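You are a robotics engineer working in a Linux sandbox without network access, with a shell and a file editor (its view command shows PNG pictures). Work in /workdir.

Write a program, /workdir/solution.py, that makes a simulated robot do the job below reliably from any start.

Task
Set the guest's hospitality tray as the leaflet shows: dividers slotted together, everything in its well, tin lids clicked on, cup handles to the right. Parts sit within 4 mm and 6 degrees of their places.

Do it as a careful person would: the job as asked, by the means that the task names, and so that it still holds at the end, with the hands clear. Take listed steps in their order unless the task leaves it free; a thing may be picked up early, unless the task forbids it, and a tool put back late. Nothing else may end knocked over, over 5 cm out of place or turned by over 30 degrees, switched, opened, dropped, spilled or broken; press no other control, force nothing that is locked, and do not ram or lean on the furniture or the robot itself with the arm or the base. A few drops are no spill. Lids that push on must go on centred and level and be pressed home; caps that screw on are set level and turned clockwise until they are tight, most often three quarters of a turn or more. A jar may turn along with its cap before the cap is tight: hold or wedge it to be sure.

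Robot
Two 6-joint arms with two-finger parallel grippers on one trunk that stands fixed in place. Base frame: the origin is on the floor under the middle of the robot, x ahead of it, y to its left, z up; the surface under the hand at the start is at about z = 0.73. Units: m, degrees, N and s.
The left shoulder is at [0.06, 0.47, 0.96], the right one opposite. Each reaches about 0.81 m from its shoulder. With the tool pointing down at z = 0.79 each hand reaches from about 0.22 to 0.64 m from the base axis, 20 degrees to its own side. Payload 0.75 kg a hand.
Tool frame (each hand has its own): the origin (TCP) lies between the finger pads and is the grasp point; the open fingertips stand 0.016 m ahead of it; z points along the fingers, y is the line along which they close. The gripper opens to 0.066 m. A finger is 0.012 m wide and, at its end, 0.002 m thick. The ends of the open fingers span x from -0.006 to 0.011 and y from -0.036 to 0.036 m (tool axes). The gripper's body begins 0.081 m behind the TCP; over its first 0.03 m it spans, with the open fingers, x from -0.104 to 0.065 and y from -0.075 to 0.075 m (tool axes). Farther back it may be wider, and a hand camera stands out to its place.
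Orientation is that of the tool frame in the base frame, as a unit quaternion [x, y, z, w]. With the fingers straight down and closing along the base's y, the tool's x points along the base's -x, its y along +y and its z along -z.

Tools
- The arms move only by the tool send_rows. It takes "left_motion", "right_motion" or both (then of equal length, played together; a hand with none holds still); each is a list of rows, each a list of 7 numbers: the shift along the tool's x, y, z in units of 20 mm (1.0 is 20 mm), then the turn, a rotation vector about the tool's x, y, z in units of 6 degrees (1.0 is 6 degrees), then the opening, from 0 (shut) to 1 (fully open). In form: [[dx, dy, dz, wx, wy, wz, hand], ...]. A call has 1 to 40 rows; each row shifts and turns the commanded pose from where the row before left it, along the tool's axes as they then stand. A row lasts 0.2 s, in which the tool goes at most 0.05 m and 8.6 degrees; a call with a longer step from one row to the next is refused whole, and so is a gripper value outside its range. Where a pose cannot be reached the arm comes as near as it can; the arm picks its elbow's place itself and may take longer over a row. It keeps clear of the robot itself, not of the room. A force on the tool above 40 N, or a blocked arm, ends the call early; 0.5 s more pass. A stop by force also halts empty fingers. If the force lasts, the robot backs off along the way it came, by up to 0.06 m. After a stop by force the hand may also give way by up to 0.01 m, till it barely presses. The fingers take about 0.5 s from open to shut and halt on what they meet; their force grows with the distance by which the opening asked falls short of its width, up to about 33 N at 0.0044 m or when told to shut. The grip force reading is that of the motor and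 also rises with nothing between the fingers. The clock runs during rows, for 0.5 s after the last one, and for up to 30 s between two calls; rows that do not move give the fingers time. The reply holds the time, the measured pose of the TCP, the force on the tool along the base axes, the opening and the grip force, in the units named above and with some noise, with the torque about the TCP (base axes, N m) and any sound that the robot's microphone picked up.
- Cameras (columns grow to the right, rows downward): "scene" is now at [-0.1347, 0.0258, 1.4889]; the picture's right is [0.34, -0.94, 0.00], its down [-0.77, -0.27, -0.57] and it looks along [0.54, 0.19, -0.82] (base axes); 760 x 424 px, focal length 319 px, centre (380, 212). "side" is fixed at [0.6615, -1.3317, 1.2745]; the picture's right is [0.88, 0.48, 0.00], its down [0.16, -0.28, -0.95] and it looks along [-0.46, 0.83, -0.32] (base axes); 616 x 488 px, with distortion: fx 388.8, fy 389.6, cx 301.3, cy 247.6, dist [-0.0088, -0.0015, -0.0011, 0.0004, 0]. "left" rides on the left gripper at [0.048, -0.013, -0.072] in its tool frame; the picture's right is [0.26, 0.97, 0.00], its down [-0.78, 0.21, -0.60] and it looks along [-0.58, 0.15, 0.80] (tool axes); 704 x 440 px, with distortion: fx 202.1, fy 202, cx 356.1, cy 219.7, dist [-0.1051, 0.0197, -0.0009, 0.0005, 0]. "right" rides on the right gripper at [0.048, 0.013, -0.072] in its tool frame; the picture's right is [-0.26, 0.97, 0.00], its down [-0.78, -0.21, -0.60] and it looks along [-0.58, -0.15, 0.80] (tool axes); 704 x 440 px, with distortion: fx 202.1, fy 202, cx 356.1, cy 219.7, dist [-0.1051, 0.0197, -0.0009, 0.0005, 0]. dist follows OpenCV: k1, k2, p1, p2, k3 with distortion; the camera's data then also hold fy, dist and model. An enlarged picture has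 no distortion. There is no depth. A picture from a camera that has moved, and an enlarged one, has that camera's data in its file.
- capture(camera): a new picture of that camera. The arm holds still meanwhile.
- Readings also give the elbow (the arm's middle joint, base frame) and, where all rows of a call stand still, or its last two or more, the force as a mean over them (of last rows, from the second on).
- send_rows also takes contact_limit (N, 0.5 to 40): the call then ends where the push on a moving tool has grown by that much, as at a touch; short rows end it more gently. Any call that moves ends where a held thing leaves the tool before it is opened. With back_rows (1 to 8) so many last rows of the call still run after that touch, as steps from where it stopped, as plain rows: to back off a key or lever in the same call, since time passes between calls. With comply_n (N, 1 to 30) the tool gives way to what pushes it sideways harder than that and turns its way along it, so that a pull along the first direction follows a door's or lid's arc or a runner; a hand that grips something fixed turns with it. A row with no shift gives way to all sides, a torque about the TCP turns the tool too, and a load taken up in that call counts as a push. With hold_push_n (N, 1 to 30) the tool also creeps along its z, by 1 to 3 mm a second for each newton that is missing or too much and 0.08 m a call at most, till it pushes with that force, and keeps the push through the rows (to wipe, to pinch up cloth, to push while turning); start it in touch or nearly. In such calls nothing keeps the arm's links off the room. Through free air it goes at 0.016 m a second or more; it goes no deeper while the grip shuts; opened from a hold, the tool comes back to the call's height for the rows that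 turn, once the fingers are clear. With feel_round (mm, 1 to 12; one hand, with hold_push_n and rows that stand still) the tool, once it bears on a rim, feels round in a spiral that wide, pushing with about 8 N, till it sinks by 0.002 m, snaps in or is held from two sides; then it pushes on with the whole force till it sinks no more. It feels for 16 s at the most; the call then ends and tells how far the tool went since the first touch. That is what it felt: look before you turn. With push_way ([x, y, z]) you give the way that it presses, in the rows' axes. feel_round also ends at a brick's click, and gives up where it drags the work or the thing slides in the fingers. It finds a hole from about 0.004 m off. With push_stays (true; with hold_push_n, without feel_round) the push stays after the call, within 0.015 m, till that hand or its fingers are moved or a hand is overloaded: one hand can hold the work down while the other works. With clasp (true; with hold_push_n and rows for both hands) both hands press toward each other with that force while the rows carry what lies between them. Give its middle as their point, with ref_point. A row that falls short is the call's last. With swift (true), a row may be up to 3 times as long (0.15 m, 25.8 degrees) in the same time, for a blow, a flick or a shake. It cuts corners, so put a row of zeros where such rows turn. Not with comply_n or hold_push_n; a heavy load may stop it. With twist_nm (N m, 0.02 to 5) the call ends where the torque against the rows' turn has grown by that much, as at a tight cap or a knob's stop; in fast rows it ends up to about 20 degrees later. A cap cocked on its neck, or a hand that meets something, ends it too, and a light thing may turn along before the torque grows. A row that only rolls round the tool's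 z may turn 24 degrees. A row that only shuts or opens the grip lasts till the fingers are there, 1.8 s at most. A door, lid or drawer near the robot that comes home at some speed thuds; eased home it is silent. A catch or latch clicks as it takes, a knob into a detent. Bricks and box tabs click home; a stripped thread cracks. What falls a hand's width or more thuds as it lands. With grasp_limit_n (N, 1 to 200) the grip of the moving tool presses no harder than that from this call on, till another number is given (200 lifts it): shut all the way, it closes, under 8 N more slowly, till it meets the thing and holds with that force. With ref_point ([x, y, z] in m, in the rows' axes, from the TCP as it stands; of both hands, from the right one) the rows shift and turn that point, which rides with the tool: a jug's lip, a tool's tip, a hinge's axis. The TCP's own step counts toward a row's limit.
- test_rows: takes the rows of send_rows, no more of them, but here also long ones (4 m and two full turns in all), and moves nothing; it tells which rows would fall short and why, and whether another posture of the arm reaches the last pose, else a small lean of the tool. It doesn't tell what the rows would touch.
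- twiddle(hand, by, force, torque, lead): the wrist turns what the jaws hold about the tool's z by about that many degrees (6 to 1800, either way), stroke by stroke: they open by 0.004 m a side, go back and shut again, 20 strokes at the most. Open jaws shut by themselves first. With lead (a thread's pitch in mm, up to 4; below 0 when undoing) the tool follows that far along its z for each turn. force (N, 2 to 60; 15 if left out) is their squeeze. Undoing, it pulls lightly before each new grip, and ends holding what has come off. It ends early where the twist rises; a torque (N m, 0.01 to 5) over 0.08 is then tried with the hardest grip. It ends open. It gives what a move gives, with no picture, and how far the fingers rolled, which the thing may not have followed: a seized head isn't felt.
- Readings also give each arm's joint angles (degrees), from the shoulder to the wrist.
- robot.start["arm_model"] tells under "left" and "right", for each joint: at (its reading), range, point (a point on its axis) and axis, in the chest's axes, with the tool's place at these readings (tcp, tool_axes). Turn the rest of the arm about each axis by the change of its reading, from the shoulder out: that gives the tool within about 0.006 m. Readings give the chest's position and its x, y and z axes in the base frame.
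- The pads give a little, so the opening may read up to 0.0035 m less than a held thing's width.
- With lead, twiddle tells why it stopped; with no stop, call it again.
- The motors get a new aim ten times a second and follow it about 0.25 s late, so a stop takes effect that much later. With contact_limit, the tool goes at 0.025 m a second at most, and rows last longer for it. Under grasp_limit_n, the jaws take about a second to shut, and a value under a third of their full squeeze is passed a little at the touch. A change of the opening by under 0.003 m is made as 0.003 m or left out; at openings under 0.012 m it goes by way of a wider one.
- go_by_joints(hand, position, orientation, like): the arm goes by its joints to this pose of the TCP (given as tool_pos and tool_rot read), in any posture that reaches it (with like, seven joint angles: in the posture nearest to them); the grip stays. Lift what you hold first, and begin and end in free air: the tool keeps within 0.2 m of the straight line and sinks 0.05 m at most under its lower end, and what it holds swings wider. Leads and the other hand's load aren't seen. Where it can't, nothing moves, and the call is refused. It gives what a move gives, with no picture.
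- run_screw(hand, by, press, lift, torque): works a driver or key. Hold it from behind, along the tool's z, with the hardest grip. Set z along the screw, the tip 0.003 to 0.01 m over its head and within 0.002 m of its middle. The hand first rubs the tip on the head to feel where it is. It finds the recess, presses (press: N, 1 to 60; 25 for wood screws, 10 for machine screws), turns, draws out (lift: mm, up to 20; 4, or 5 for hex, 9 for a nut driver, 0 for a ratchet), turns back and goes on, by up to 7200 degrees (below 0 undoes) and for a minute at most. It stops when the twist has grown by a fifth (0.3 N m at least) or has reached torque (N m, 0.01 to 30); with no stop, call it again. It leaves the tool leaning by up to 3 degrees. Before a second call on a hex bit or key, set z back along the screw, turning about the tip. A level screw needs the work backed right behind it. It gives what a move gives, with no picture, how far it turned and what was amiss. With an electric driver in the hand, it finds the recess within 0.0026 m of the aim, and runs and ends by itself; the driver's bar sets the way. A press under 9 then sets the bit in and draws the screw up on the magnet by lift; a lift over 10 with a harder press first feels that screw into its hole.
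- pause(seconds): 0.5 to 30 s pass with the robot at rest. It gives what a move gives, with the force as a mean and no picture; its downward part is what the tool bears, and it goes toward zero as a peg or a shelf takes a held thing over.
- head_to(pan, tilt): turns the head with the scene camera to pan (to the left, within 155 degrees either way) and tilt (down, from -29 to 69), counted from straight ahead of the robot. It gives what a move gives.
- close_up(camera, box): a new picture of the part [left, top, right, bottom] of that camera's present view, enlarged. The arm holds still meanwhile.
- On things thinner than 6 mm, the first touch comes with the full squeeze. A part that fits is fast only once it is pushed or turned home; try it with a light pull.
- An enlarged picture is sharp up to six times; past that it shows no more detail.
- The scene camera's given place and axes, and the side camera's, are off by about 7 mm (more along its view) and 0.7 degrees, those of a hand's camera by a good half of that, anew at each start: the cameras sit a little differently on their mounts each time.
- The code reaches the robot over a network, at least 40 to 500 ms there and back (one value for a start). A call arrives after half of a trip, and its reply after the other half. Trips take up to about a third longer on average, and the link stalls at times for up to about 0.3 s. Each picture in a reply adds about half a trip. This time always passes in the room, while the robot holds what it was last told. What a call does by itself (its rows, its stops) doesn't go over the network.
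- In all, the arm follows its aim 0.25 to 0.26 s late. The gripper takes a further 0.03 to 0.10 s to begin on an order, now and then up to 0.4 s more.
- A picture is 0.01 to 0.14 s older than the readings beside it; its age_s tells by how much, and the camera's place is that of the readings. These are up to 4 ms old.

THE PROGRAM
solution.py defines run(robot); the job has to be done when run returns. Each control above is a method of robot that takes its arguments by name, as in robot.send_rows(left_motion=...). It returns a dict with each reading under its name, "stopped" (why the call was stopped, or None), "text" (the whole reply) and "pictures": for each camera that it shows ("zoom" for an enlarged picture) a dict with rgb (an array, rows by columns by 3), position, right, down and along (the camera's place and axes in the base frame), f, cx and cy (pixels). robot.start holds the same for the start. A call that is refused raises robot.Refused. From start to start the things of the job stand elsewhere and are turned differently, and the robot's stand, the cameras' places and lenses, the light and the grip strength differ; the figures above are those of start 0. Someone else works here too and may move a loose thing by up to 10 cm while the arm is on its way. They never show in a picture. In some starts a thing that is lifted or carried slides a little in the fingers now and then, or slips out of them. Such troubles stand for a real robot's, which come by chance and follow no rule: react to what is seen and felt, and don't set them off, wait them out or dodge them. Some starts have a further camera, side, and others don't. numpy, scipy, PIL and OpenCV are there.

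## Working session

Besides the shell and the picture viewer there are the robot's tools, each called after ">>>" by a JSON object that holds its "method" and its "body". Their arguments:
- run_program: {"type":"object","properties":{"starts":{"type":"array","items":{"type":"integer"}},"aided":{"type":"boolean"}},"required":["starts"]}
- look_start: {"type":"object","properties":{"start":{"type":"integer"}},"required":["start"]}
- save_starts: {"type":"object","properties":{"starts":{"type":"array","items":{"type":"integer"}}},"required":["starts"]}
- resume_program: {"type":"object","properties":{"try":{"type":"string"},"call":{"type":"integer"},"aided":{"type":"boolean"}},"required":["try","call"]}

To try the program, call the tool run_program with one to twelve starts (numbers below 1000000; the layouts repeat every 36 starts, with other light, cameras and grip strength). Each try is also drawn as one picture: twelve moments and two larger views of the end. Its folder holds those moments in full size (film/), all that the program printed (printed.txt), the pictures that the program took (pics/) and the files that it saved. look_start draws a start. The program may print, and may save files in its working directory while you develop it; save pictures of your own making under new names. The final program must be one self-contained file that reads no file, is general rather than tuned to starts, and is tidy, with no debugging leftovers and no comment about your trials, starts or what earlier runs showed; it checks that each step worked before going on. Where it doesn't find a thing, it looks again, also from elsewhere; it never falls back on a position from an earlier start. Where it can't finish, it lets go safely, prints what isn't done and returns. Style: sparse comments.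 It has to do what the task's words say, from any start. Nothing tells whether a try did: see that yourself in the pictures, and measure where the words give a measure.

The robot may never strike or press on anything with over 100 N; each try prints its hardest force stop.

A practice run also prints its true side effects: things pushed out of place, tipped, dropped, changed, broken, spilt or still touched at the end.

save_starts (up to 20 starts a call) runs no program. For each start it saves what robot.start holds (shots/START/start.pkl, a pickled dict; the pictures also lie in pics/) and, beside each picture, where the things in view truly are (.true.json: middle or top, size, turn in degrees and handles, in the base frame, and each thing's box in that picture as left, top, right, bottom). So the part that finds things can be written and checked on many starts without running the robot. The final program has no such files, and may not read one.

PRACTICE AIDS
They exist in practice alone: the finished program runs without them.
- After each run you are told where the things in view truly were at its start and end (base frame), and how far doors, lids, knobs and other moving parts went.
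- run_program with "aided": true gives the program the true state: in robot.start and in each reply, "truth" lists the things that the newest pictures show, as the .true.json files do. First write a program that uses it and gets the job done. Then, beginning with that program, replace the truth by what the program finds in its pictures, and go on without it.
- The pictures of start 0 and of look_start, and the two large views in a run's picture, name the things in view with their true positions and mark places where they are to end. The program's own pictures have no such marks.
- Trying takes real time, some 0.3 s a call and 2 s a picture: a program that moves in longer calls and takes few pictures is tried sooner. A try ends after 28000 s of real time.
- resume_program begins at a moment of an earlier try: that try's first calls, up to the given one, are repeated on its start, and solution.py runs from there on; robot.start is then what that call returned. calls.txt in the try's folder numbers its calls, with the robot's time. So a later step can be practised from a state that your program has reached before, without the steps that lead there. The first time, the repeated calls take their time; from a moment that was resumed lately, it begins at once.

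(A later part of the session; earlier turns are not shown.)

```bash
cd /workdir; cat src/40_arm.py
```

```text
class Trouble(Exception):
    """A step did not work; the state of the job has to be looked at again."""


def turn_z(a):
    c, s, o = np.cos(a), np.sin(a), np.zeros_like(a)
    return np.moveaxis(np.array([[c, -s, o], [s, c, o], [o, o, o + 1]]), (0, 1), (-2, -1))


def turn_y(a):
    c, s, o = np.cos(a), np.sin(a), np.zeros_like(a)
    return np.moveaxis(np.array([[c, o, s], [o, o + 1, o], [-s, o, c]]), (0, 1), (-2, -1))


def hand_down(yaw, lean=0.0):
    """The tool pointing down, leaning by so much towards the side away from its camera, which is the side of yaw."""
    return rot((0, 0, yaw)) @ rot((0, np.pi - lean, 0))


class Chain:
    """Kinematics in plain angles: waist, shoulder from upright, elbow from straight, and the wrist's roll, pitch, roll."""

    USED = [0, 1, 3, 4, 5, 6]

    def __init__(self, model, chest):
        at, limits = (np.radians(model[k])[self.USED] for k in ("at", "range"))
        points, axes = np.array(model["point"])[self.USED] + chest, unit(np.array(model["axis"])[self.USED])
        T = pose(np.add(model["tcp"], chest), square(np.array(model["tool_axes"]).T))

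        def off_axis(p, i):
            return norm(np.cross(p - points[i], axes[i]))

        self.base = np.r_[points[0, :2], points[1, 2]]
        self.upper, self.hand = off_axis(self.base, 2), off_axis(T[:3, 3], 4)
        self.fore = off_axis(T[:3, 3] - self.hand * T[:3, 2], 2)
        self.reach, self.roll = self.upper + self.fore, 0.0
        q = self.solve(T)
        self.sign = np.sign((self.forward(q)[1][3:].T * axes).sum(1))
        self.zero = at - self.sign * q
        self.low, self.high = np.sort((limits - self.zero[:, None]) * self.sign[:, None]).T
        self.roll = (self.low[5] + self.high[5]) / 2

    def forward(self, q):
        """The tool's pose and its Jacobian."""
        R, p, origins, axes = np.eye(3), self.base, [], []
        for a, k, length in zip(q, (2, 1, 1, 2, 1, 2), (0, self.upper, self.fore, 0, self.hand, 0)):
            origins.append(p)
            axes.append(R[:, k])
            R = R @ rot(np.eye(3)[k] * a)
            p = p + R[:, 2] * length
        return pose(p, R), np.vstack([np.cross(axes, p - np.array(origins)).T, np.array(axes).T])

    def links(self, q):
        """The elbow's and the wrist's places and the tool's pose, for one set of angles or many."""
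        R = turn_z(q[..., 0]) @ turn_y(q[..., 1])
        elbow = self.base + R[..., 2] * self.upper
        R = R @ turn_y(q[..., 2])
        wrist = elbow + R[..., 2] * self.fore
        T = np.zeros(q.shape[:-1] + (4, 4))
        T[..., :3, :3] = R @ turn_z(q[..., 3]) @ turn_y(q[..., 4]) @ turn_z(q[..., 5])
        T[..., :3, 3], T[..., 3, 3] = wrist + T[..., :3, 2] * self.hand, 1
        return elbow, wrist, T

    def solve(self, T):
        """Joint angles for one pose or many; the elbow comes out straight where the pose is too far."""
        w = T[..., :3, 3] - self.hand * T[..., :3, 2] - self.base
        far = np.linalg.norm(w, axis=-1)
        waist = np.arctan2(w[..., 1], w[..., 0])
        elbow = np.arccos(np.clip((far ** 2 - self.upper ** 2 - self.fore ** 2) / (2 * self.upper * self.fore), -1, 1))
        shoulder = np.arccos(w[..., 2] / far) - np.arctan2(self.fore * np.sin(elbow), self.upper + self.fore * np.cos(elbow))
        R = np.swapaxes(turn_z(waist) @ turn_y(shoulder + elbow), -1, -2) @ T[..., :3, :3]
        roll = self.roll + wrap(np.arctan2(R[..., 2, 1], -R[..., 2, 0]) - self.roll)
        return np.stack([waist, shoulder, elbow, np.arctan2(R[..., 1, 2], R[..., 0, 2]), np.arccos(np.clip(R[..., 2, 2], -1, 1)), roll], -1)

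    def room(self, q):
        """How far, in radians, the angles keep from their limits, a straight or folded elbow and a straight wrist."""
        to_limits = np.minimum(q - self.low, self.high - q).min(-1) - 1.5 * DEG
        return np.minimum.reduce([to_limits, q[..., 2] - 14 * DEG, 136 * DEG - q[..., 2], q[..., 4] - 14 * DEG, 100 * DEG - np.abs(q[..., 3])])

    def levers(self, q):
        """Gravity's lever about each joint."""
        fore = self.fore * np.sin(q[..., 1] + q[..., 2])
        hand = self.hand / 2 * np.sin(q[..., 1] + q[..., 2] + q[..., 4])
        return np.stack([0 * fore, self.upper * np.sin(q[..., 1]) + fore + hand, fore + hand, 0 * fore, hand, 0 * fore], -1)


class Play:
    """How far a joint's aim has to lead it before friction lets it turn; it is learnt as the arm moves.

    Each joint has a dead band with a middle and a half width. Both have a fixed part, a part that grows with
    gravity's lever, and a part that holds only nearby."""

    GUESS = np.array([[0, 0, 0.2, 0], [-1.4, -3, 1.15, 1.6], [-0.37, -1, 0.5, 0.8], [0, 0, 0.18, 0], [-0.05, 0, 0.2, 0], [0, 0, 0.18, 0]]) * DEG
    DOUBT = np.array([[0.05, 0, 0.1, 0], [0.4, 1.5, 0.4, 1], [0.3, 1.5, 0.2, 1], [0.05, 0, 0.1, 0], [0.1, 1, 0.1, 0.5], [0.05, 0, 0.1, 0]]) * DEG
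    NEARBY = np.array([[0.05, 0.05], [0.17, 0.12], [0.18, 0.14], [0.1, 0.06], [0.09, 0.06], [0.07, 0.06]]) * DEG
    NOISE = np.array([0.05, 0.08, 0.1, 0.07, 0.06, 0.06]) * DEG

    def __init__(self, chain):
        self.chain, self.x = chain, np.c_[self.GUESS, np.zeros((6, 2))]
        self.P = np.array([np.diag(row ** 2) for row in np.c_[self.DOUBT, self.NEARBY]])

    def terms(self, q, way):
        lever, way = self.chain.levers(q) - (0, 0.5, 0.3, 0, 0, 0), way * np.ones(6)
        return np.stack([np.ones(6), lever, way, way * lever, np.ones(6), way], -1)

    def lead(self, q, way):
        return q + (self.terms(q, way) * self.x).sum(1)

    def fade(self, keep):
        self.x[:, 4:] *= keep
        self.P[:, 4:] *= keep
        self.P[:, :, 4:] *= keep
        self.P[:, [4, 5], [4, 5]] += (1 - keep ** 2) * self.NEARBY ** 2

    def learn(self, start, q, aim, way):
        """Takes in where the joints came to rest after they were sent these ways."""
        miss = aim - self.lead(q, way)
        stuck = (q - start) * way < 0.02 * DEG
        for j in np.flatnonzero((way != 0) & ~(stuck & (miss * way < 0))):
            H = self.terms(q, way)[j]
            S = H @ self.P[j] @ H + self.NOISE[j] ** 2
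            K = self.P[j] @ H / S
            self.x[j] += K * np.clip(miss[j], -3 * np.sqrt(S), 3 * np.sqrt(S))
            self.P[j] -= np.outer(K, K) * S


class Arm:
    """One arm. It learns from its camera where its hand truly is, and makes up for the friction of its joints."""

    # Unknowns: joint offsets, sag, the world's shift, the hand's shift on the wrist, and an error that holds only nearby.
    OFFSET, SAG, WORLD, WRIST, NEARBY = (slice(6 * i, 6 * i + 6) for i in range(5))
    NEARBY_COV = spread(0.35, 0.1)
    STIFFNESS = np.array([90.0, 200.0, 200.0, 25.0, 70.0, 8.0])
    SCATTER = np.array([0.07, 0.1, 0.15, 0.1, 0.09, 0.09]) * DEG

    def __init__(self, link, name):
        self.link, self.name = link, name
        start = link.robot.start
        self.chain = Chain(start["arm_model"][name], np.array(start["chest position"]))
        self.x = np.zeros(30)
        self.P = block_diag(np.diag((np.array([1.2, 0.7, 0.7, 2.8, 2.0, 2.8]) * DEG) ** 2), np.eye(6) * (1.5 * DEG) ** 2,
                            spread(7, np.array([0.15, 0.15, 0.8])), spread(0.4, 0.4), self.NEARBY_COV)
        self.q = self.angles(start)
        self.play, self.aim, self.opening = Play(self.chain), None, 1.0
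        self.held, self.hold, self.hold_cov = None, None, None
        self.mount, self.lens = None, None

    @property
    def width(self):
        return self.link.state[self.name + "_gripper_width"]

    @property
    def force(self):
        return np.array(self.link.state[self.name + "_wrist_force"])

    @property
    def pose(self):
        return self.truly(self.q)

    def angles(self, state):
        q = (np.radians(state[self.name + "_joint angles"])[Chain.USED] - self.chain.zero) * self.chain.sign
        read = pose(state[self.name + "_tool_pos"], Rotation.from_quat(state[self.name + "_tool_rot"]).as_matrix())
        T, J = self.chain.forward(q)
        w = np.array([20000, 20000, 20000, 1700, 1700, 1700])
        return q + np.linalg.lstsq(np.vstack([J * w[:, None], 2000 * np.eye(6)]), np.r_[gap(read, T) * w, np.zeros(6)], rcond=None)[0]

    def moved_to(self, q):
        far = norm((q - self.q) * (0.5, 0.5, 0.4, 0.2, 0.2, 0.05))
        keep = np.exp(-far / 0.08)
        self.play.fade(np.exp(-far / 0.1))
        self.x[self.NEARBY] *= keep
        self.P[self.NEARBY] *= keep
        self.P[:, self.NEARBY] *= keep
        self.P[self.NEARBY, self.NEARBY] += (1 - keep ** 2) * self.NEARBY_COV
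        self.q = q

    def frames(self):
        world = pose(MIDDLE) @ nudge(np.eye(4), self.x[self.WORLD]) @ pose(-MIDDLE)
        return world, nudge(np.eye(4), self.x[self.WRIST])

    def truly(self, q):
        world, wrist = self.frames()
        T = world @ self.chain.links(q + self.x[self.OFFSET] + self.x[self.SAG] * self.chain.levers(q))[2] @ wrist
        T[..., :3, 3] += self.x[self.NEARBY][:3]
        T[..., :3, :3] = rot(self.x[self.NEARBY][3:]) @ T[..., :3, :3]
        return T

    def joints(self, T):
        """The readings at which the hand is truly at T (one pose or many)."""
        world, wrist = self.frames()
        T = np.array(T, float)
        T[..., :3, 3] -= self.x[self.NEARBY][:3]
        T[..., :3, :3] = rot(-self.x[self.NEARBY][3:]) @ T[..., :3, :3]
        q = self.chain.solve(inv(world) @ T @ inv(wrist)) - self.x[self.OFFSET]
        return q - self.x[self.SAG] * self.chain.levers(q - self.x[self.SAG] * self.chain.levers(q))

    def room(self, q):
        return np.minimum(self.chain.room(q), q[..., 2] + self.x[2] - 14 * DEG)

    def within_reach(self, T):
        """Joint angles for poses, each drawn towards the shoulder as far as it must be."""
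        inward = unit((self.chain.base - T[:, :3, 3] + self.chain.hand * T[:, :3, 2]) * (1, 1, 0))
        tries = np.repeat(T[:, None], 60, 1)
        tries[..., :3, 3] += inward[:, None] * (np.arange(60) * 2 * MM)[:, None]
        q = self.joints(tries)
        return q[np.arange(len(T)), np.minimum(self.room(q), -1e-9).argmax(1)]

    def sensitivity(self):
        """How the hand's pose changes with the unknowns."""
        T, J = self.chain.forward(self.q + self.x[self.OFFSET])
        return np.hstack([J, J * self.chain.levers(self.q), carry(T[:3, 3] - MIDDLE), block_diag(T[:3, :3], T[:3, :3]), np.eye(6)])

    def learn(self, H, S, fit, seen):
        """Takes in that a thing, expected with covariance S, was seen shifted by `seen`."""
        K = self.P @ H.T @ np.linalg.inv(S)
        self.x = self.x + K @ seen
        self.P = self.P - K @ (S - fit.cov) @ K.T

    @contextlib.contextmanager
    def strained(self):
        """While the arm bears on something it bends, and what its camera shows then holds only for that moment."""
        x, P = self.x.copy(), self.P.copy()
        self.P[self.NEARBY, self.NEARBY] += spread(np.array([1, 1, 2]), 0.3)
        try:
            yield
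        finally:
            self.x, self.P = x, P

    def move(self, name, **arguments):
        reply = self.link.call(name, **arguments)
        if reply["stopped"]:
            self.aim = None
            raise Trouble(f"the {self.name} arm was stopped: {reply['stopped']}")

    def rows(self, aims, **options):
        """Moves the commanded pose through these joint angles, one row each where the step allows it."""
        rows, at = [], self.chain.forward(self.q if self.aim is None else self.aim)[0]
        for q in aims:
            d = gap(self.chain.forward(q)[0], at)
            n = int(max(norm(d[:3]) / 0.045, norm(d[3:]) / (8 * DEG))) + 1
            for _ in range(n):
                rows.append([*(at[:3, :3].T @ d[:3] / n / 0.02), *(at[:3, :3].T @ d[3:] / n / (6 * DEG)), self.opening])
                at = nudge(at, d / n)
        for i in range(0, len(rows), 40):
            self.move("send_rows", **{self.name + "_motion": np.array(rows[i:i + 40]).tolist()}, **options)
        self.aim = aims[-1]

    def go(self, aim):
        """Sets the joints' aims exactly; for short ways only."""
        aim = np.clip(aim, self.chain.low + 0.05 * DEG, self.chain.high - 0.05 * DEG)
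        aim[2] = max(aim[2], 4 * DEG)
        T, like = self.chain.forward(aim)[0], np.insert(np.degrees(self.chain.zero + self.chain.sign * aim), 2, 0)
        try:
            self.move("go_by_joints", hand=self.name, position=T[:3, 3].tolist(), like=like.tolist(),
                      orientation=Rotation.from_matrix(T[:3, :3]).as_quat().tolist())
            self.aim = aim
        except self.link.robot.Refused:
            self.rows([aim])

    def relax(self):
        self.go(self.play.lead(self.q, 0))

    def step(self, q, free=True):
        """A short move to joint angles. The play is taken up first, so that the joints start together."""
        way = np.sign(q - self.q) * (np.abs(q - self.q) > 0.02 * DEG)
        ready, centre = self.play.lead(self.q, way), self.play.lead(self.q, 0)
        if self.aim is None or ((ready - self.aim) * way > np.array([0.5, 0.5, 0.5, 0.7, 0.7, 0.5]) * DEG).any():
            self.go(ready - np.minimum(np.abs(ready - centre), 0.25 * DEG) * way)
        start = self.q
        self.go(self.play.lead(q, way))
        if free:
            self.play.learn(start, self.q, self.aim, way)

    def sweep(self, path):
        """Takes the joints through a path, one row for each of its points."""
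        if self.aim is None:
            self.relax()
        ways = np.tanh(np.diff(np.vstack([self.q, path]), axis=0) / (0.04 * DEG))
        if len(path) > 1:
            self.rows([self.play.lead(q, way) for q, way in zip(path[:-1], ways)])
        self.step(path[-1])

    def straight(self, T, stride=0.012, free=True):
        start = self.pose
        d = gap(T, start)
        n = int(max(norm(d[:3]) / stride, norm(d[3:]) / (5 * DEG))) + 1
        for k in range(1, n + 1):
            self.step(self.within_reach(nudge(start, d * k / n)[None])[0], free)

    def correction(self, T, point, allowed):
        """The joints' step towards T. It uses only joints that do more good than their own scatter does harm.

        The miss is measured at `point`, a frame in the tool, against what is allowed there (mm and degrees)."""
        now = self.pose
        at = now @ point
        W = block_diag(at[:3, :3].T, at[:3, :3].T) / (np.array(allowed) * np.repeat([MM, DEG], 3))[:, None]
        miss = W @ gap(T @ point, at)
        J = W @ carry(at[:3, 3] - now[:3, 3]) @ self.chain.forward(self.q + self.x[self.OFFSET])[1]
        harm = ((J * self.SCATTER) ** 2).sum(0)
        best, step = miss @ miss, np.zeros(6)
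        for subset in range(1, 64):
            use = (subset >> np.arange(6) & 1).astype(bool)
            d = np.linalg.solve(J[:, use].T @ J[:, use] + np.eye(use.sum()) * 10, J[:, use].T @ miss)
            cost = norm(miss - J[:, use] @ d) ** 2 + 0.7 * harm[use].sum()
            if cost < best:
                best, step = cost, np.zeros(6)
                step[use] = d
        return step, norm(miss)

    def settle(self, T, point, allowed, tries=5):
        for _ in range(tries):
            step, miss = self.correction(T, point, allowed)
            if miss < 1.3 or not step.any():
                break
            self.step(self.q + step)

    def grip(self, width, force=None):
        """Sets the fingers while the arm rests."""
        self.opening = float(np.clip(width / SPAN, 0, 1))
        rows = [[0, 0, 0, 0, 0, 0, self.opening]] * (6 if force else 2)
        self.link.call("send_rows", **{self.name + "_motion": rows}, **({"grasp_limit_n": force} if force else {}))

    def push(self, force):
        """Bears down with a force, by aiming each joint ahead as far as its spring needs."""
        twist = self.chain.forward(self.q)[1][2] * -force
        self.go(self.play.lead(self.q, np.tanh(twist / 0.3)) + twist / self.STIFFNESS)

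    def picture(self):
        """A picture of the hand's camera, with the fingers marked as blind. The first ones show where the camera sits."""
        view = View(self.link.call("capture", camera=self.name)["pictures"][self.name])
        if self.mount is None:
            told = inv(self.chain.forward(self.q)[0]) @ view.told
            fit = locate(Fingers(self.width), np.eye(4), spread(np.array([3.5, 3.5, 5]), 0.35), [(view, told, None)], keep=5)
            if not fit.good(0.7):
                raise Trouble(f"the {self.name} camera does not show its fingers")
            self.mount, self.lens = inv(fit.T) @ told, view
        return self.blinded(view)

    def enlarged(self, points, margin=8):
        """A close-up of these points."""
        uv = self.lens.pixels(apply(inv(self.pose @ self.mount), points))
        zoom = View(self.link.call("close_up", camera=self.name, box=self.lens.box(uv, margin))["pictures"]["zoom"])
        return self.blinded(zoom)

    def blinded(self, view):
        view.T = self.pose @ self.mount
        for hull in Fingers(self.width).hulls:
            view.cover(view.blind, apply(inv(self.mount), hull), view.f[0] / 50)
        return view


class Link:
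    """The way to the robot; it keeps the newest readings."""

    def __init__(self, robot):
        self.robot, self.state, self.arms = robot, robot.start, []
        self.arms = [Arm(self, name) for name in ("left", "right")]

    def call(self, name, **arguments):
        reply = getattr(self.robot, name)(**arguments)
        if "left_tool_pos" in reply:
            self.state = reply
            for arm in self.arms:
                arm.moved_to(arm.angles(reply))
        return reply

    def panorama(self, points, f=1280):
        """Close-ups of the scene camera, joined into one sharp picture that shows these points."""
        whole = self.call("capture", camera="scene")["pictures"]["scene"]
        view = View(whole)
        size, k = np.array([view.w, view.h]), f / view.f[0]
        tile = np.rint(size / k).astype(int)
        uv = view.project(points)
        count = np.ceil(np.ptp(uv, axis=0) / (tile - 2) - 0.1).clip(1, size // tile).astype(int)
        span = count * (tile - 2) + 2
        corner = np.clip((uv.min(0) + uv.max(0) - span) / 2, 0, size - span).astype(int)
        centre = (view.c + 0.5 - corner) * k
        rgb = np.zeros((int(span[1] * k), int(span[0] * k), 3), np.uint8)
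        for at in np.ndindex(*count):
            low = corner + np.array(at) * (tile - 2)
            part = View(self.call("close_up", camera="scene", box=[*low.tolist(), *(low + tile).tolist()])["pictures"]["zoom"])
            M = np.c_[np.diag(f / part.f), centre - 0.5 - part.c * f / part.f]
            shown = cv2.warpAffine(np.ones((part.h, part.w), np.uint8), M, rgb.shape[1::-1], flags=cv2.INTER_NEAREST) > 0
            rgb[shown] = cv2.warpAffine(part.rgb, M, rgb.shape[1::-1], flags=cv2.INTER_CUBIC, borderMode=cv2.BORDER_REPLICATE)[shown]
        return View(dict(whole, rgb=rgb, f=f, fy=f, cx=centre[0], cy=centre[1], dist=None))
```

```bash
cd /workdir; cat src/50_find.py src/60_plan.py
```

```text
AREA = np.array([(0.2, -0.66), (0.84, 0.72)])


def tint(rgb):
    """Colour without brightness: red against green, and both against blue."""
    rgb = np.asarray(rgb, np.float32)
    r, g, b = np.moveaxis(rgb, -1, 0)
    return np.stack([r - g, (r + g) / 2 - b], -1) / (rgb.max(-1)[..., None] + 10)


class Overhead:
    """A picture redrawn as from above; it is true for what lies at height z."""

    def __init__(self, view, z, cell, area=AREA):
        self.origin, self.cell = area[0], cell
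        X, Y = np.meshgrid(*(np.arange(a, b, cell) for a, b in area.T), indexing="ij")
        P = apply(inv(view.T), np.stack([X, Y, 0 * X + z], -1))
        uv = view.pixels(P)
        self.seen = view.clear(uv) & (P[..., 2] > 0.02)
        blur = max(0.3, 0.35 * cell * view.f[0] / (view.T[2, 3] - z) * 0.7)
        self.rgb = cv2.remap(cv2.GaussianBlur(view.rgb, (0, 0), blur), uv.astype(np.float32), None, cv2.INTER_LINEAR, borderMode=cv2.BORDER_REPLICATE)

    def grain(self):
        """The edges' directions, as two layers: the cosine and the sine of twice their angle."""
        x = np.sqrt(self.rgb.astype(np.float32) + 6) * 16
        x = cv2.GaussianBlur(cv2.transform(x, np.array([[0.33, 0.4, 0.27], [0.9, -0.9, 0], [0.4, 0.4, -0.8]], np.float32)), (0, 0), 0.7)
        gx, gy = (cv2.Scharr(x, cv2.CV_32F, *d, scale=1 / 32) for d in ((0, 1), (1, 0)))
        xx, xy, yy = ((a * b).sum(-1) for a, b in ((gx, gx), (gx, gy), (gy, gy)))
        scale = self.seen / (xx + yy + 12)
        return [((yy - xx) * scale).astype(np.float32), (-2 * xy * scale).astype(np.float32)]

    def response(self, layer, P, weights):
        n = int(np.abs(P[:, :2]).max() / self.cell) + 2
        kernel = np.zeros((2 * n + 1,) * 2, np.float32)
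        np.add.at(kernel, tuple(np.rint(P[:, :2] / self.cell).astype(int).T + n), weights)
        return cv2.filter2D(layer, -1, kernel, borderType=cv2.BORDER_CONSTANT)

    def edge_response(self, grain, P, t):
        a = 2 * np.arctan2(t[:, 1], t[:, 0])
        return self.response(grain[0], P, np.cos(a) / len(a)) + self.response(grain[1], P, np.sin(a) / len(a))

    def peaks(self, score, yaws, count, apart, least):
        """The best places (x, y, yaw) of score(yaw), a map like this one."""
        best, way = np.full(self.seen.shape, -9, np.float32), np.zeros(self.seen.shape)
        for yaw in yaws:
            s = score(yaw)
            way[s > best] = yaw
            best = np.maximum(best, s)
        found = []
        while len(found) < count and best.max() > least:
            i, j = np.unravel_index(best.argmax(), best.shape)
            found.append((*(self.origin + np.array([i, j]) * self.cell), way[i, j]))
            cv2.circle(best, (int(j), int(i)), int(apart / self.cell), -9, -1)
        return found


def patch(x0, x1, y0, y1, weight):
    """Rows of x, y and weight that fill a rectangle given in mm."""
    P = np.array([(x, y) for x in np.arange(x0, x1, 1.9) for y in np.arange(y0, y1, 1.9)]) * MM
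    return np.c_[P, np.full(len(P), weight / len(P))]


def stencil_peaks(top, layer, stencil, yaws, count):
    layer = (layer * top.seen).astype(np.float32)
    return top.peaks(lambda yaw: top.response(layer, stencil[:, :2] @ turn_z(yaw)[:2, :2].T, stencil[:, 2]), yaws, count, 0.03, 0.2)


def masked(view, C, shape, T, others, margin=0.012):
    """A sight of the part of a picture around a shape, with what the other things hide of it blanked out."""
    seen = apply(inv(C) @ T, shape.skin)
    far = max(np.median(seen[:, 2]), 0.05)
    part = view.part(seen[seen[:, 2] > min(0.01, seen[:, 2].max() - 1e-6)], 10 + margin * view.f[0] / far)
    mask = part.blind.copy()
    for other_shape, other in others:
        for hull in other_shape.hulls:
            P = apply(inv(C) @ other, hull)
            part.cover(mask, P, 1.5 + 0.0012 * view.f[0] / max(np.median(P[:, 2]), 0.05))
    return part, C, mask


def in_front(things, thing, eye):
    """The things that may hide this one from the eye."""
    def far(t):
        return norm(t.middle[:2] - eye[:2])

    def before(t):
        if thing.kind.name == "tray" or t.kind.name == "tray":
            return t.kind.name != "tray"
        for a, b, sign in ((t, thing, 1), (thing, t, -1)):
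            if isinstance(a.shape, Divider) and not isinstance(b.shape, Divider):
                return sign * np.prod(apply(inv(a.T), [eye, b.middle])[:, 1]) < 0
        if norm(t.middle[:2] - thing.middle[:2]) < 0.015:
            return t.middle[2] > thing.middle[2]
        return far(t) < far(thing) or isinstance(t.shape, Divider)

    return [(t.shape, t.T) for t in things if t is not thing and before(t)]


def colour_error(thing, view, C, mask):
    """How far the colour that a thing shows is from that of its kind."""
    eye = apply(inv(thing.T), C[:3, 3]) / MM
    P = ring(*thing.kind.ring, 2.0)[0]
    uv = view.pixels(apply(inv(C) @ thing.T, P[~thing.shape.hides(P, eye)] * MM))
    u, v = np.rint(uv[view.clear(uv, mask)]).astype(int).T
    if len(u) < 4:
        return 1.0
    rgb = view.rgb[v, u]
    dull = thing.kind.colour == WHITE and np.median(rgb) < 0.9 * np.median(view.rgb)
    return float(np.percentile(np.linalg.norm(tint(rgb) - thing.kind.colour, axis=1), 40)) + dull


def face_handle(cup, view, C, mask):
    """Turns a cup to where the picture shows its handle."""
    def support(yaw):
        T = inv(C) @ cup.T @ flat(0, 0, 0, yaw)
        P, t = cup.shape.handle(inv(T)[:3, 3] / MM, 1.5)
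        uv, ahead = (view.pixels(apply(T, Q * MM)) for Q in (P, P + 0.1 * t))
        ok = view.clear(uv, mask)
        if not ok.any():
            return 0.0
        offset, weight = view.edges(uv[ok], unit(ahead - uv)[ok, ::-1] * (-1, 1), 2)
        return (weight * np.exp(-offset ** 2 / 2)).sum() / (ok.sum() + 12)

    cup.T = cup.T @ flat(0, 0, 0, max(np.arange(0, 360, 2) * DEG, key=support))


def find_tray(view, things):
    """The tray's best fit anywhere in a picture."""
    top = Overhead(view, TABLE + RIM * MM, 3 * MM)
    grain = [cv2.GaussianBlur(layer, (0, 0), 1.0) for layer in top.grain()]
    rim = [(x * (OUTER[0] - 3), y * (OUTER[1] - 3), 0) for x, y in ((-1, -1), (1, -1), (1, 1), (-1, 1))]
    P, t = joined([line(rim[i - 1], rim[i], 2) for i in range(4)])
    shape, fits = KINDS["tray"].shape, []
    for x, y, yaw in top.peaks(lambda a: top.edge_response(grain, P @ turn_z(a).T * MM, t @ turn_z(a).T), np.arange(0, 180, 2) * DEG, 4, 0.025, 0.1):
        sight = masked(view, view.T, shape, flat(x, y, TABLE, yaw), [], 0.03)
        for T in (flat(x, y, TABLE, yaw), flat(x, y, TABLE, yaw + np.pi)):
            mask = masked(view, view.T, shape, T, [(t.shape, T @ t.seat) for t in things if t.seat is not None], 0.03)[2]
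            fits.append(locate(shape, T, spread(np.array([7, 7, 8]), np.array([0.7, 0.7, 1.5])), [(sight[0], view.T, mask if mask.shape == sight[2].shape else None)]))
        if any(fit.good(0.7) for fit in fits):
            break
    return max(fits, key=lambda fit: fit.match, default=None)


def find_leaflet(view):
    """The leaflet's pose, if the picture shows it."""
    top, sheet = Overhead(view, TABLE, 4 * MM, AREA + ((0, 0), (0.06, 0))), Sheet()
    light = cv2.morphologyEx(top.rgb.min(-1), cv2.MORPH_CLOSE, np.ones((3, 3), np.uint8))
    ground, paper = np.percentile(light[top.seen], (50, 96))
    half = sheet.half / MM
    stencil = np.vstack([patch(1, 20, -half, half, 1), patch(-20, -1, -half, half, -1)] +
                        [patch(0, 70, s * (half + d) - 7, s * (half + d) + 7, w) for s in (-1, 1) for d, w in ((-7, 0.3), (14, -0.3))])
    fits = []
    for x, y, yaw in stencil_peaks(top, np.clip((light - ground) / max(paper - ground, 1), 0, 1), stencil, np.arange(-30, 31, 1.5) * DEG, 3):
        T = flat(x, y, TABLE, yaw) @ pose(R=rot((0, sheet.lean, 0)))
        fits.append(locate(sheet, T, spread(np.array([8, 8, 1]), np.array([0.2, 2, 1.5])), [masked(view, view.T, sheet, T, [], 0.03)]))
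    best = max(fits, key=lambda fit: fit.match, default=None)
    return best.T if best and best.good(0.45) else None


def find_divider(kind, view, things):
    """A divider that stands in its holder; which way round it stands is only a guess."""
    rest = copy.copy(view)
    rest.blind = view.blind.copy()
    for thing in things:
        rest.cover(rest.blind, apply(inv(view.T) @ thing.T, thing.shape.skin))
    top = Overhead(rest, TABLE + 0.036, 2 * MM)
    wood = np.exp(-(np.linalg.norm(tint(top.rgb) - WOOD, axis=-1) / 0.22) ** 4)
    half = kind.shape.radius / MM
    stencil = np.vstack([patch(-half, half, -2, 2, 1)] + [patch(-half, half, s * 48 - 4, s * 48 + 4, -0.4) for s in (-1, 1)] +
                        [patch(s * (half + d) - 10, s * (half + d) + 10, -3, 3, w) for s in (-1, 1) for d, w in ((-10, 0.2), (14, -0.4))])
    shape, best = Divider(2 * half, kind.shape.slot, kind.shape.slot_up, HOLDERS[kind.name]), None
    for x, y, yaw in stencil_peaks(top, wood, stencil, np.arange(-45, 135, 2) * DEG, 4):
        for turn in (0, np.pi):
            thing = Thing(kind, flat(x, y, TABLE + 0.004, yaw + turn), spread(np.array([8, 8, 0.7]), np.array([0.3, 0.3, 1.5])), shape)
            fit = locate(shape, thing.T, thing.cov, [masked(view, view.T, shape, thing.T, in_front(things, thing, view.T[:3, 3]), 0.025)])
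            if fit.good(0.55, 120) and (best is None or fit.match > best[0]):
                best = fit.match, Thing(kind, fit.T, spread(np.array([2, 2, 1]), np.array([1, 0.3, 0.5])), shape)


def find_round(view, wanted, things, area=AREA, least=0.6):
    """Finds the wanted kinds of round things where they stand upright on the table, beside the things already known."""
    wanted, things, found, trials = list(wanted), list(things), [], []
    eye, cov = view.T[:3, 3], spread(np.array([2.5, 2.5, 0.7]), np.array([0.3, 0.3, 1]))
    for shape in dict.fromkeys(kind.shape for kind in wanted):
        r, z = shape.circles[-1][:2]
        top = Overhead(view, TABLE + z * MM, 1.3 * MM, area)
        P, t = joined([ring(c[0], 0, 1.0)[:2] for c in shape.circles if c[1] == z and c[0] > 9])
        grain = [cv2.GaussianBlur(layer, (0, 0), 0.6) for layer in top.grain()]
        for x, y, _ in top.peaks(lambda yaw: top.edge_response(grain, P * MM, t), [0], 14, 0.012, 0.15):
            trials += [Thing(kind, flat(x, y, TABLE), cov) for kind in dict.fromkeys(wanted) if kind.shape is shape]

    def rated(trial):
        sight = masked(view, view.T, trial.shape, trial.T, in_front(things, trial, eye))
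        error = colour_error(trial, *sight)
        if error > 0.5:
            return 0.0
        body = BODIES.get(trial.shape, trial.shape)
        fit = refine(body, trial.T, trial.T, cov, [sight], (4, 3, 2))
        trial.T, trial.sight = fit.T, sight
        return fit.match * min(1, fit.count / 30) - 1.5 * max(0, colour_error(trial, *sight) - 0.2)

    def free(trial):
        return not any(overlap(trial, other) for other in things)

    for _ in range(2):
        scores = [(rated(trial), i) for i, trial in enumerate(trials) if trial.kind in wanted and free(trial)]
        for score, i in sorted(scores, reverse=True):
            trial = trials[i]
            if score > least and trial.kind in wanted and free(trial) and (not found or rated(trial) > least):
                if trial.shape is CUP:
                    face_handle(trial, *trial.sight)
                trial.cov, trial.sight = spread(np.array([1.5, 1.5, 0.7]), np.array([0.3, 0.3, 8])), None
                wanted.remove(trial.kind)
                things.append(trial)
                found.append(trial)
    return found


def overlap(thing, other):
    """Whether a round thing would stand where another thing is."""
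    x, y, _ = np.abs(apply(inv(other.T), thing.middle)) / MM
    r = thing.shape.radius / MM - 3
    if other.kind.name == "tray":
        return x < OUTER[0] + r and y < OUTER[1] + r
    if isinstance(other.shape, Divider):
        return x < other.shape.radius / MM + r and y < r
    return np.hypot(x, y) < other.shape.radius / MM + r


PAD = np.array([2.5, 0, 8]) * MM


def gripper_points(opening):
    """Spheres (x, y, z, radius) that outline the hand in the tool's frame."""
    half, balls = opening / 2 / MM, []
    levels, backs, fronts, thicks = (-81, -55, -27, -8, 16.7), (-25, -25, -17, -11, -2), (25, 22, 17, 13, 8), (42, 36, 31, 13, 2.4)
    for z in (16.7, 11, 4, -4, -13, -22, -32, -45, -60):
        back, front, thick = (np.interp(z, levels, v) for v in (backs, fronts, thicks))
        xs, ys = (np.linspace(a, b, int((b - a) / (6 if z > -25 else 14)) + 2) for a, b in ((back, front), (half, half + thick)))
        balls += [(x, s * y, z, 0) for x in xs for y in ys for s in (-1, 1) if x in xs[[0, -1]] or y in ys[[0, -1]]]
    wide = max(58, half + 42) - 14
    balls += [(x, y, -95, 14) for x in (-14, 14) for y in np.linspace(-wide, wide, 7)]
    balls += [(x, y, z, 14) for x in (-90, -70, -50, -30, 32, 51) for y in (-20, 0, 20) for z in (-95, -120)]
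    balls += [(48, 13, -75, 17), (48, -13, -75, 17)] + [(0, 0, z, 38) for z in (-125, -150, -175, -200)]
    return np.array(balls) * MM


class Obstacles:
    """What the arm must keep off: upright cylinders and boxes."""

    def __init__(self, things, fixtures):
        self.cylinders = []
        self.boxes = [(np.eye(4), np.array([-1, -2, 0]), np.array([2, 2, TABLE - 0.005])),
                      (np.eye(4), np.array([-1, -0.62, 0]), np.array([0.185, 0.62, 0.835]))] + list(fixtures)
        for thing in things:
            if thing.kind.name == "tray":
                (ox, oy), (ix, iy) = OUTER, INNER
                parts = [((-ox, -oy, 0), (ox, oy, FOAM - 5)), BLOCK]
                for s in (-1, 1):
                    parts += [((s * ix, -oy, 0), (s * ox, oy, POSTS)), ((-ox, s * iy, 0), (ox, s * oy, RIM))]
                self.boxes += [(thing.T, *np.sort(np.array(part) * MM, axis=0)) for part in parts]
            elif isinstance(thing.shape, Divider) or tilt_of(thing.T) > 8 * DEG:
                self.boxes.append((thing.T, thing.shape.skin.min(0), thing.shape.skin.max(0)))
            else:
                self.cylinders += [(*apply(thing.T, (x, 0, top)), r) for x, r, top in thing.shape.tiers if r > 0]

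    def distance(self, P):
        P = P.astype(np.float32)
        low, high = P.reshape(-1, 3).min(0) - 0.08, P.reshape(-1, 3).max(0) + 0.08
        best = np.full(P.shape[:-1], 0.08, np.float32)
        for x, y, top, r in self.cylinders:
            if low[0] - r < x < high[0] + r and low[1] - r < y < high[1] + r and top > low[2]:
                side, above = np.hypot(P[..., 0] - x, P[..., 1] - y) - r, P[..., 2] - top
                best = np.minimum(best, np.hypot(np.maximum(side, 0), np.maximum(above, 0)) + np.minimum(np.maximum(side, above), 0))
        for T, lo, hi in self.boxes:
            box = apply(T, corners(lo, hi))
            if (box.min(0) < high).all() and (box.max(0) > low).all():
                d = np.abs((P - apply(T, (lo + hi) / 2).astype(np.float32)) @ T[:3, :3].astype(np.float32)) - ((hi - lo) / 2).astype(np.float32)
                best = np.minimum(best, np.linalg.norm(np.maximum(d, 0), axis=-1) + np.minimum(d.max(-1), 0))
        return best

    def clearance(self, arm, q, opening, load=None):
        """How far the hand, its load (points in the tool's frame) and the forearm keep off, for each set of angles."""
        balls = gripper_points(opening)
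        if load is not None:
            balls = np.vstack([balls, np.c_[load, np.zeros(len(load))]])
        T = arm.truly(q)
        elbow, wrist, _ = arm.chain.links(q)
        wrist_now = T[:, :3, 3] - arm.chain.hand * T[:, :3, 2]
        fore = wrist_now[:, None] + (elbow - wrist)[:, None] * np.linspace(0.1, 0.9, 8)[:, None]
        P = np.concatenate([balls[:, :3] @ np.swapaxes(T[:, :3, :3], 1, 2) + T[:, None, :3, 3], fore], 1)
        return (self.distance(P) - np.r_[balls[:, 3], np.full(8, 0.035)]).min(1)


def lifted(T, dz):
    T = np.array(T)
    T[..., 2, 3] += dz
    return T


class Grasps:
    """The ways to hold a kind of thing: the tool's pose in the thing's frame as it is taken and once it is held."""

    def __init__(self, kind):
        rows = []
        if isinstance(kind.shape, Divider):
            reach = kind.shape.radius - 0.011
            for x in np.linspace(-reach, reach, 17):
                for yaw, lean in np.array([(a, b) for a in (0, 180) for b in range(-10, 46, 8)]) * DEG:
                    keep = self.at((x, 0, kind.grip_height), hand_down(yaw, lean))
                    for tilt in np.array([0, 3, -3, 6, -6, 10, -10]) * DEG:
                        take = self.at((x, 0, kind.grip_height), rot((tilt, 0, 0)) @ keep[:3, :3])
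                        rows.append((take, keep, (x / 0.1) ** 2 + (lean / 0.55) ** 2 + abs(tilt) / DEG * 1.5))
        elif kind.name == "saucer":
            for side, tilt, lean in np.array([(a, b, c) for a in (0, 180) for b in (8, 0, -8) for c in (0, 10, 20, 30)]) * DEG:
                R = rot((tilt, 0, 0)) @ hand_down(side, lean)
                tip = np.array([3, -R[1, 1] / abs(R[1, 1]) * kind.grip_width / MM / 2, 16.5]) * MM
                keep = pose(np.array([0, 21, 7.0 + 5 * np.sin(lean)]) * MM - R @ tip, R)
                rows.append((keep, keep, (lean / 0.3) ** 2 + ((tilt - 5 * DEG) / 0.2) ** 2))
        else:
            yaws = [0] if kind.round else [a + b for a in range(-50, 51, 10) for b in (0, 180)]
            for yaw, lean in np.array([(a, b) for a in yaws for b in range(0, 56, 6)]) * DEG:
                keep = self.at((0, 0, kind.grip_height), hand_down(yaw, lean))
                rows.append((keep, keep, (lean / 0.45) ** 2 + np.sin(yaw) ** 2))
        self.take, self.keep, self.cost = (np.array(column) for column in zip(*rows))

    @staticmethod
    def at(point, R):
        return pose(np.array(point) - R @ PAD, R)


def turns(kind):
    """The turns about its own axis that leave a kind of thing the same."""
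    return np.array([flat(0, 0, 0, a * DEG) for a in (range(0, 360, 10) if kind.round else [0])])


def rate(arm, T, obstacles, opening, rise, least=1.5 * MM):
    """The cost of working at these poses: infinite out of reach or too near something, and rising towards that."""
    shape, T = T.shape[:-2], T.reshape(-1, 4, 4)
    q = arm.joints(T)
    room = np.minimum(arm.room(q), arm.room(arm.joints(lifted(T, rise))) + 1 * DEG)
    cost = np.full(len(T), np.inf)
    ok = np.flatnonzero(room > 0)
    if len(ok):
        clear = np.concatenate([obstacles.clearance(arm, q[part], opening) for part in np.array_split(ok, len(ok) // 150 + 1)])
        cost[ok] = np.where(clear > least, 6 * np.exp(-(clear - least) / 0.003) + 3 * np.exp(-room[ok] / (2.5 * DEG)), np.inf)
        cost[ok] += 0.15 * (q[ok, 5] - arm.chain.roll) ** 2 + 0.8 * q[ok, 3] ** 2
    return cost.reshape(shape)


def stride(arm, path, step):
    """A path of joint angles cut into rows of at most this length."""
    T = arm.chain.links(path)[2]
    turn = np.arccos(np.clip((np.einsum("nij,nij->n", T[1:, :3, :3], T[:-1, :3, :3]) - 1) / 2, -1, 1))
    length = np.r_[0, np.cumsum(np.maximum(np.linalg.norm(np.diff(T[:, :3, 3], axis=0), axis=1) / step, turn / (7 * DEG)) + 1e-9)]
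    at = np.linspace(0, length[-1], int(length[-1]) + 2)[1:]
    return np.stack([np.interp(at, length, column) for column in path.T], -1)


def route(arm, T, obstacles, load, margin=16 * MM):
    """The lowest free way to a pose: up, across and down, as rows of joint angles."""
    start, best = arm.pose, (-np.inf, None)
    opening = max(arm.width, arm.opening * SPAN)
    for rise, pull in sorted(((a, b) for a in (0, 25, 50, 80, 120, 170, 230) for b in (0, 15, 35, 60)), key=lambda c: c[0] + 3 * c[1]):
        low, high = sorted((start[2, 3], T[2, 3]))
        level = low + rise * MM
        up, down = (arm.within_reach(lifted([A] * 12, np.linspace(0, max(level - A[2, 3], 0), 12))) for A in (start, T))
        up[0], down[0] = arm.q, arm.joints(T)
        s = np.linspace(0, 1, 30)[:, None]
        across = up[-1] + (down[-1] - up[-1]) * s + np.sin(np.pi * s) * np.array([0, -0.55, 1, 0, -0.45, 0]) * pull * DEG
        path = np.vstack([up, across, down[::-1]])
        clear = obstacles.clearance(arm, path, opening, load)
        P = arm.truly(path)[:, :3, 3]
        ends = [min(clear[i], margin) - 1.5 * MM + 0.15 * np.linalg.norm((P - P[i])[:, :2], axis=1) for i in (0, -1)]
        slack = (clear - np.minimum(margin, np.minimum(*ends))).min() + min(0, arm.room(across[1:-1]).min() + 2 * DEG)
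        if slack > best[0]:
            best = slack, (up, across, down[::-1])
        if slack >= 0:
            break
    if best[0] < -0.6 * margin:
        raise Trouble(f"the {arm.name} arm has no free way")
    legs = [stride(arm, leg, step) for leg, step in zip(best[1], (0.02, 0.035, 0.02)) if np.abs(leg[-1] - leg[0]).max() > 0.01 * DEG]
    return np.vstack([np.vstack([leg, leg[-1]]) for leg in legs])[:-1] if legs else best[1][2][-1:]
```

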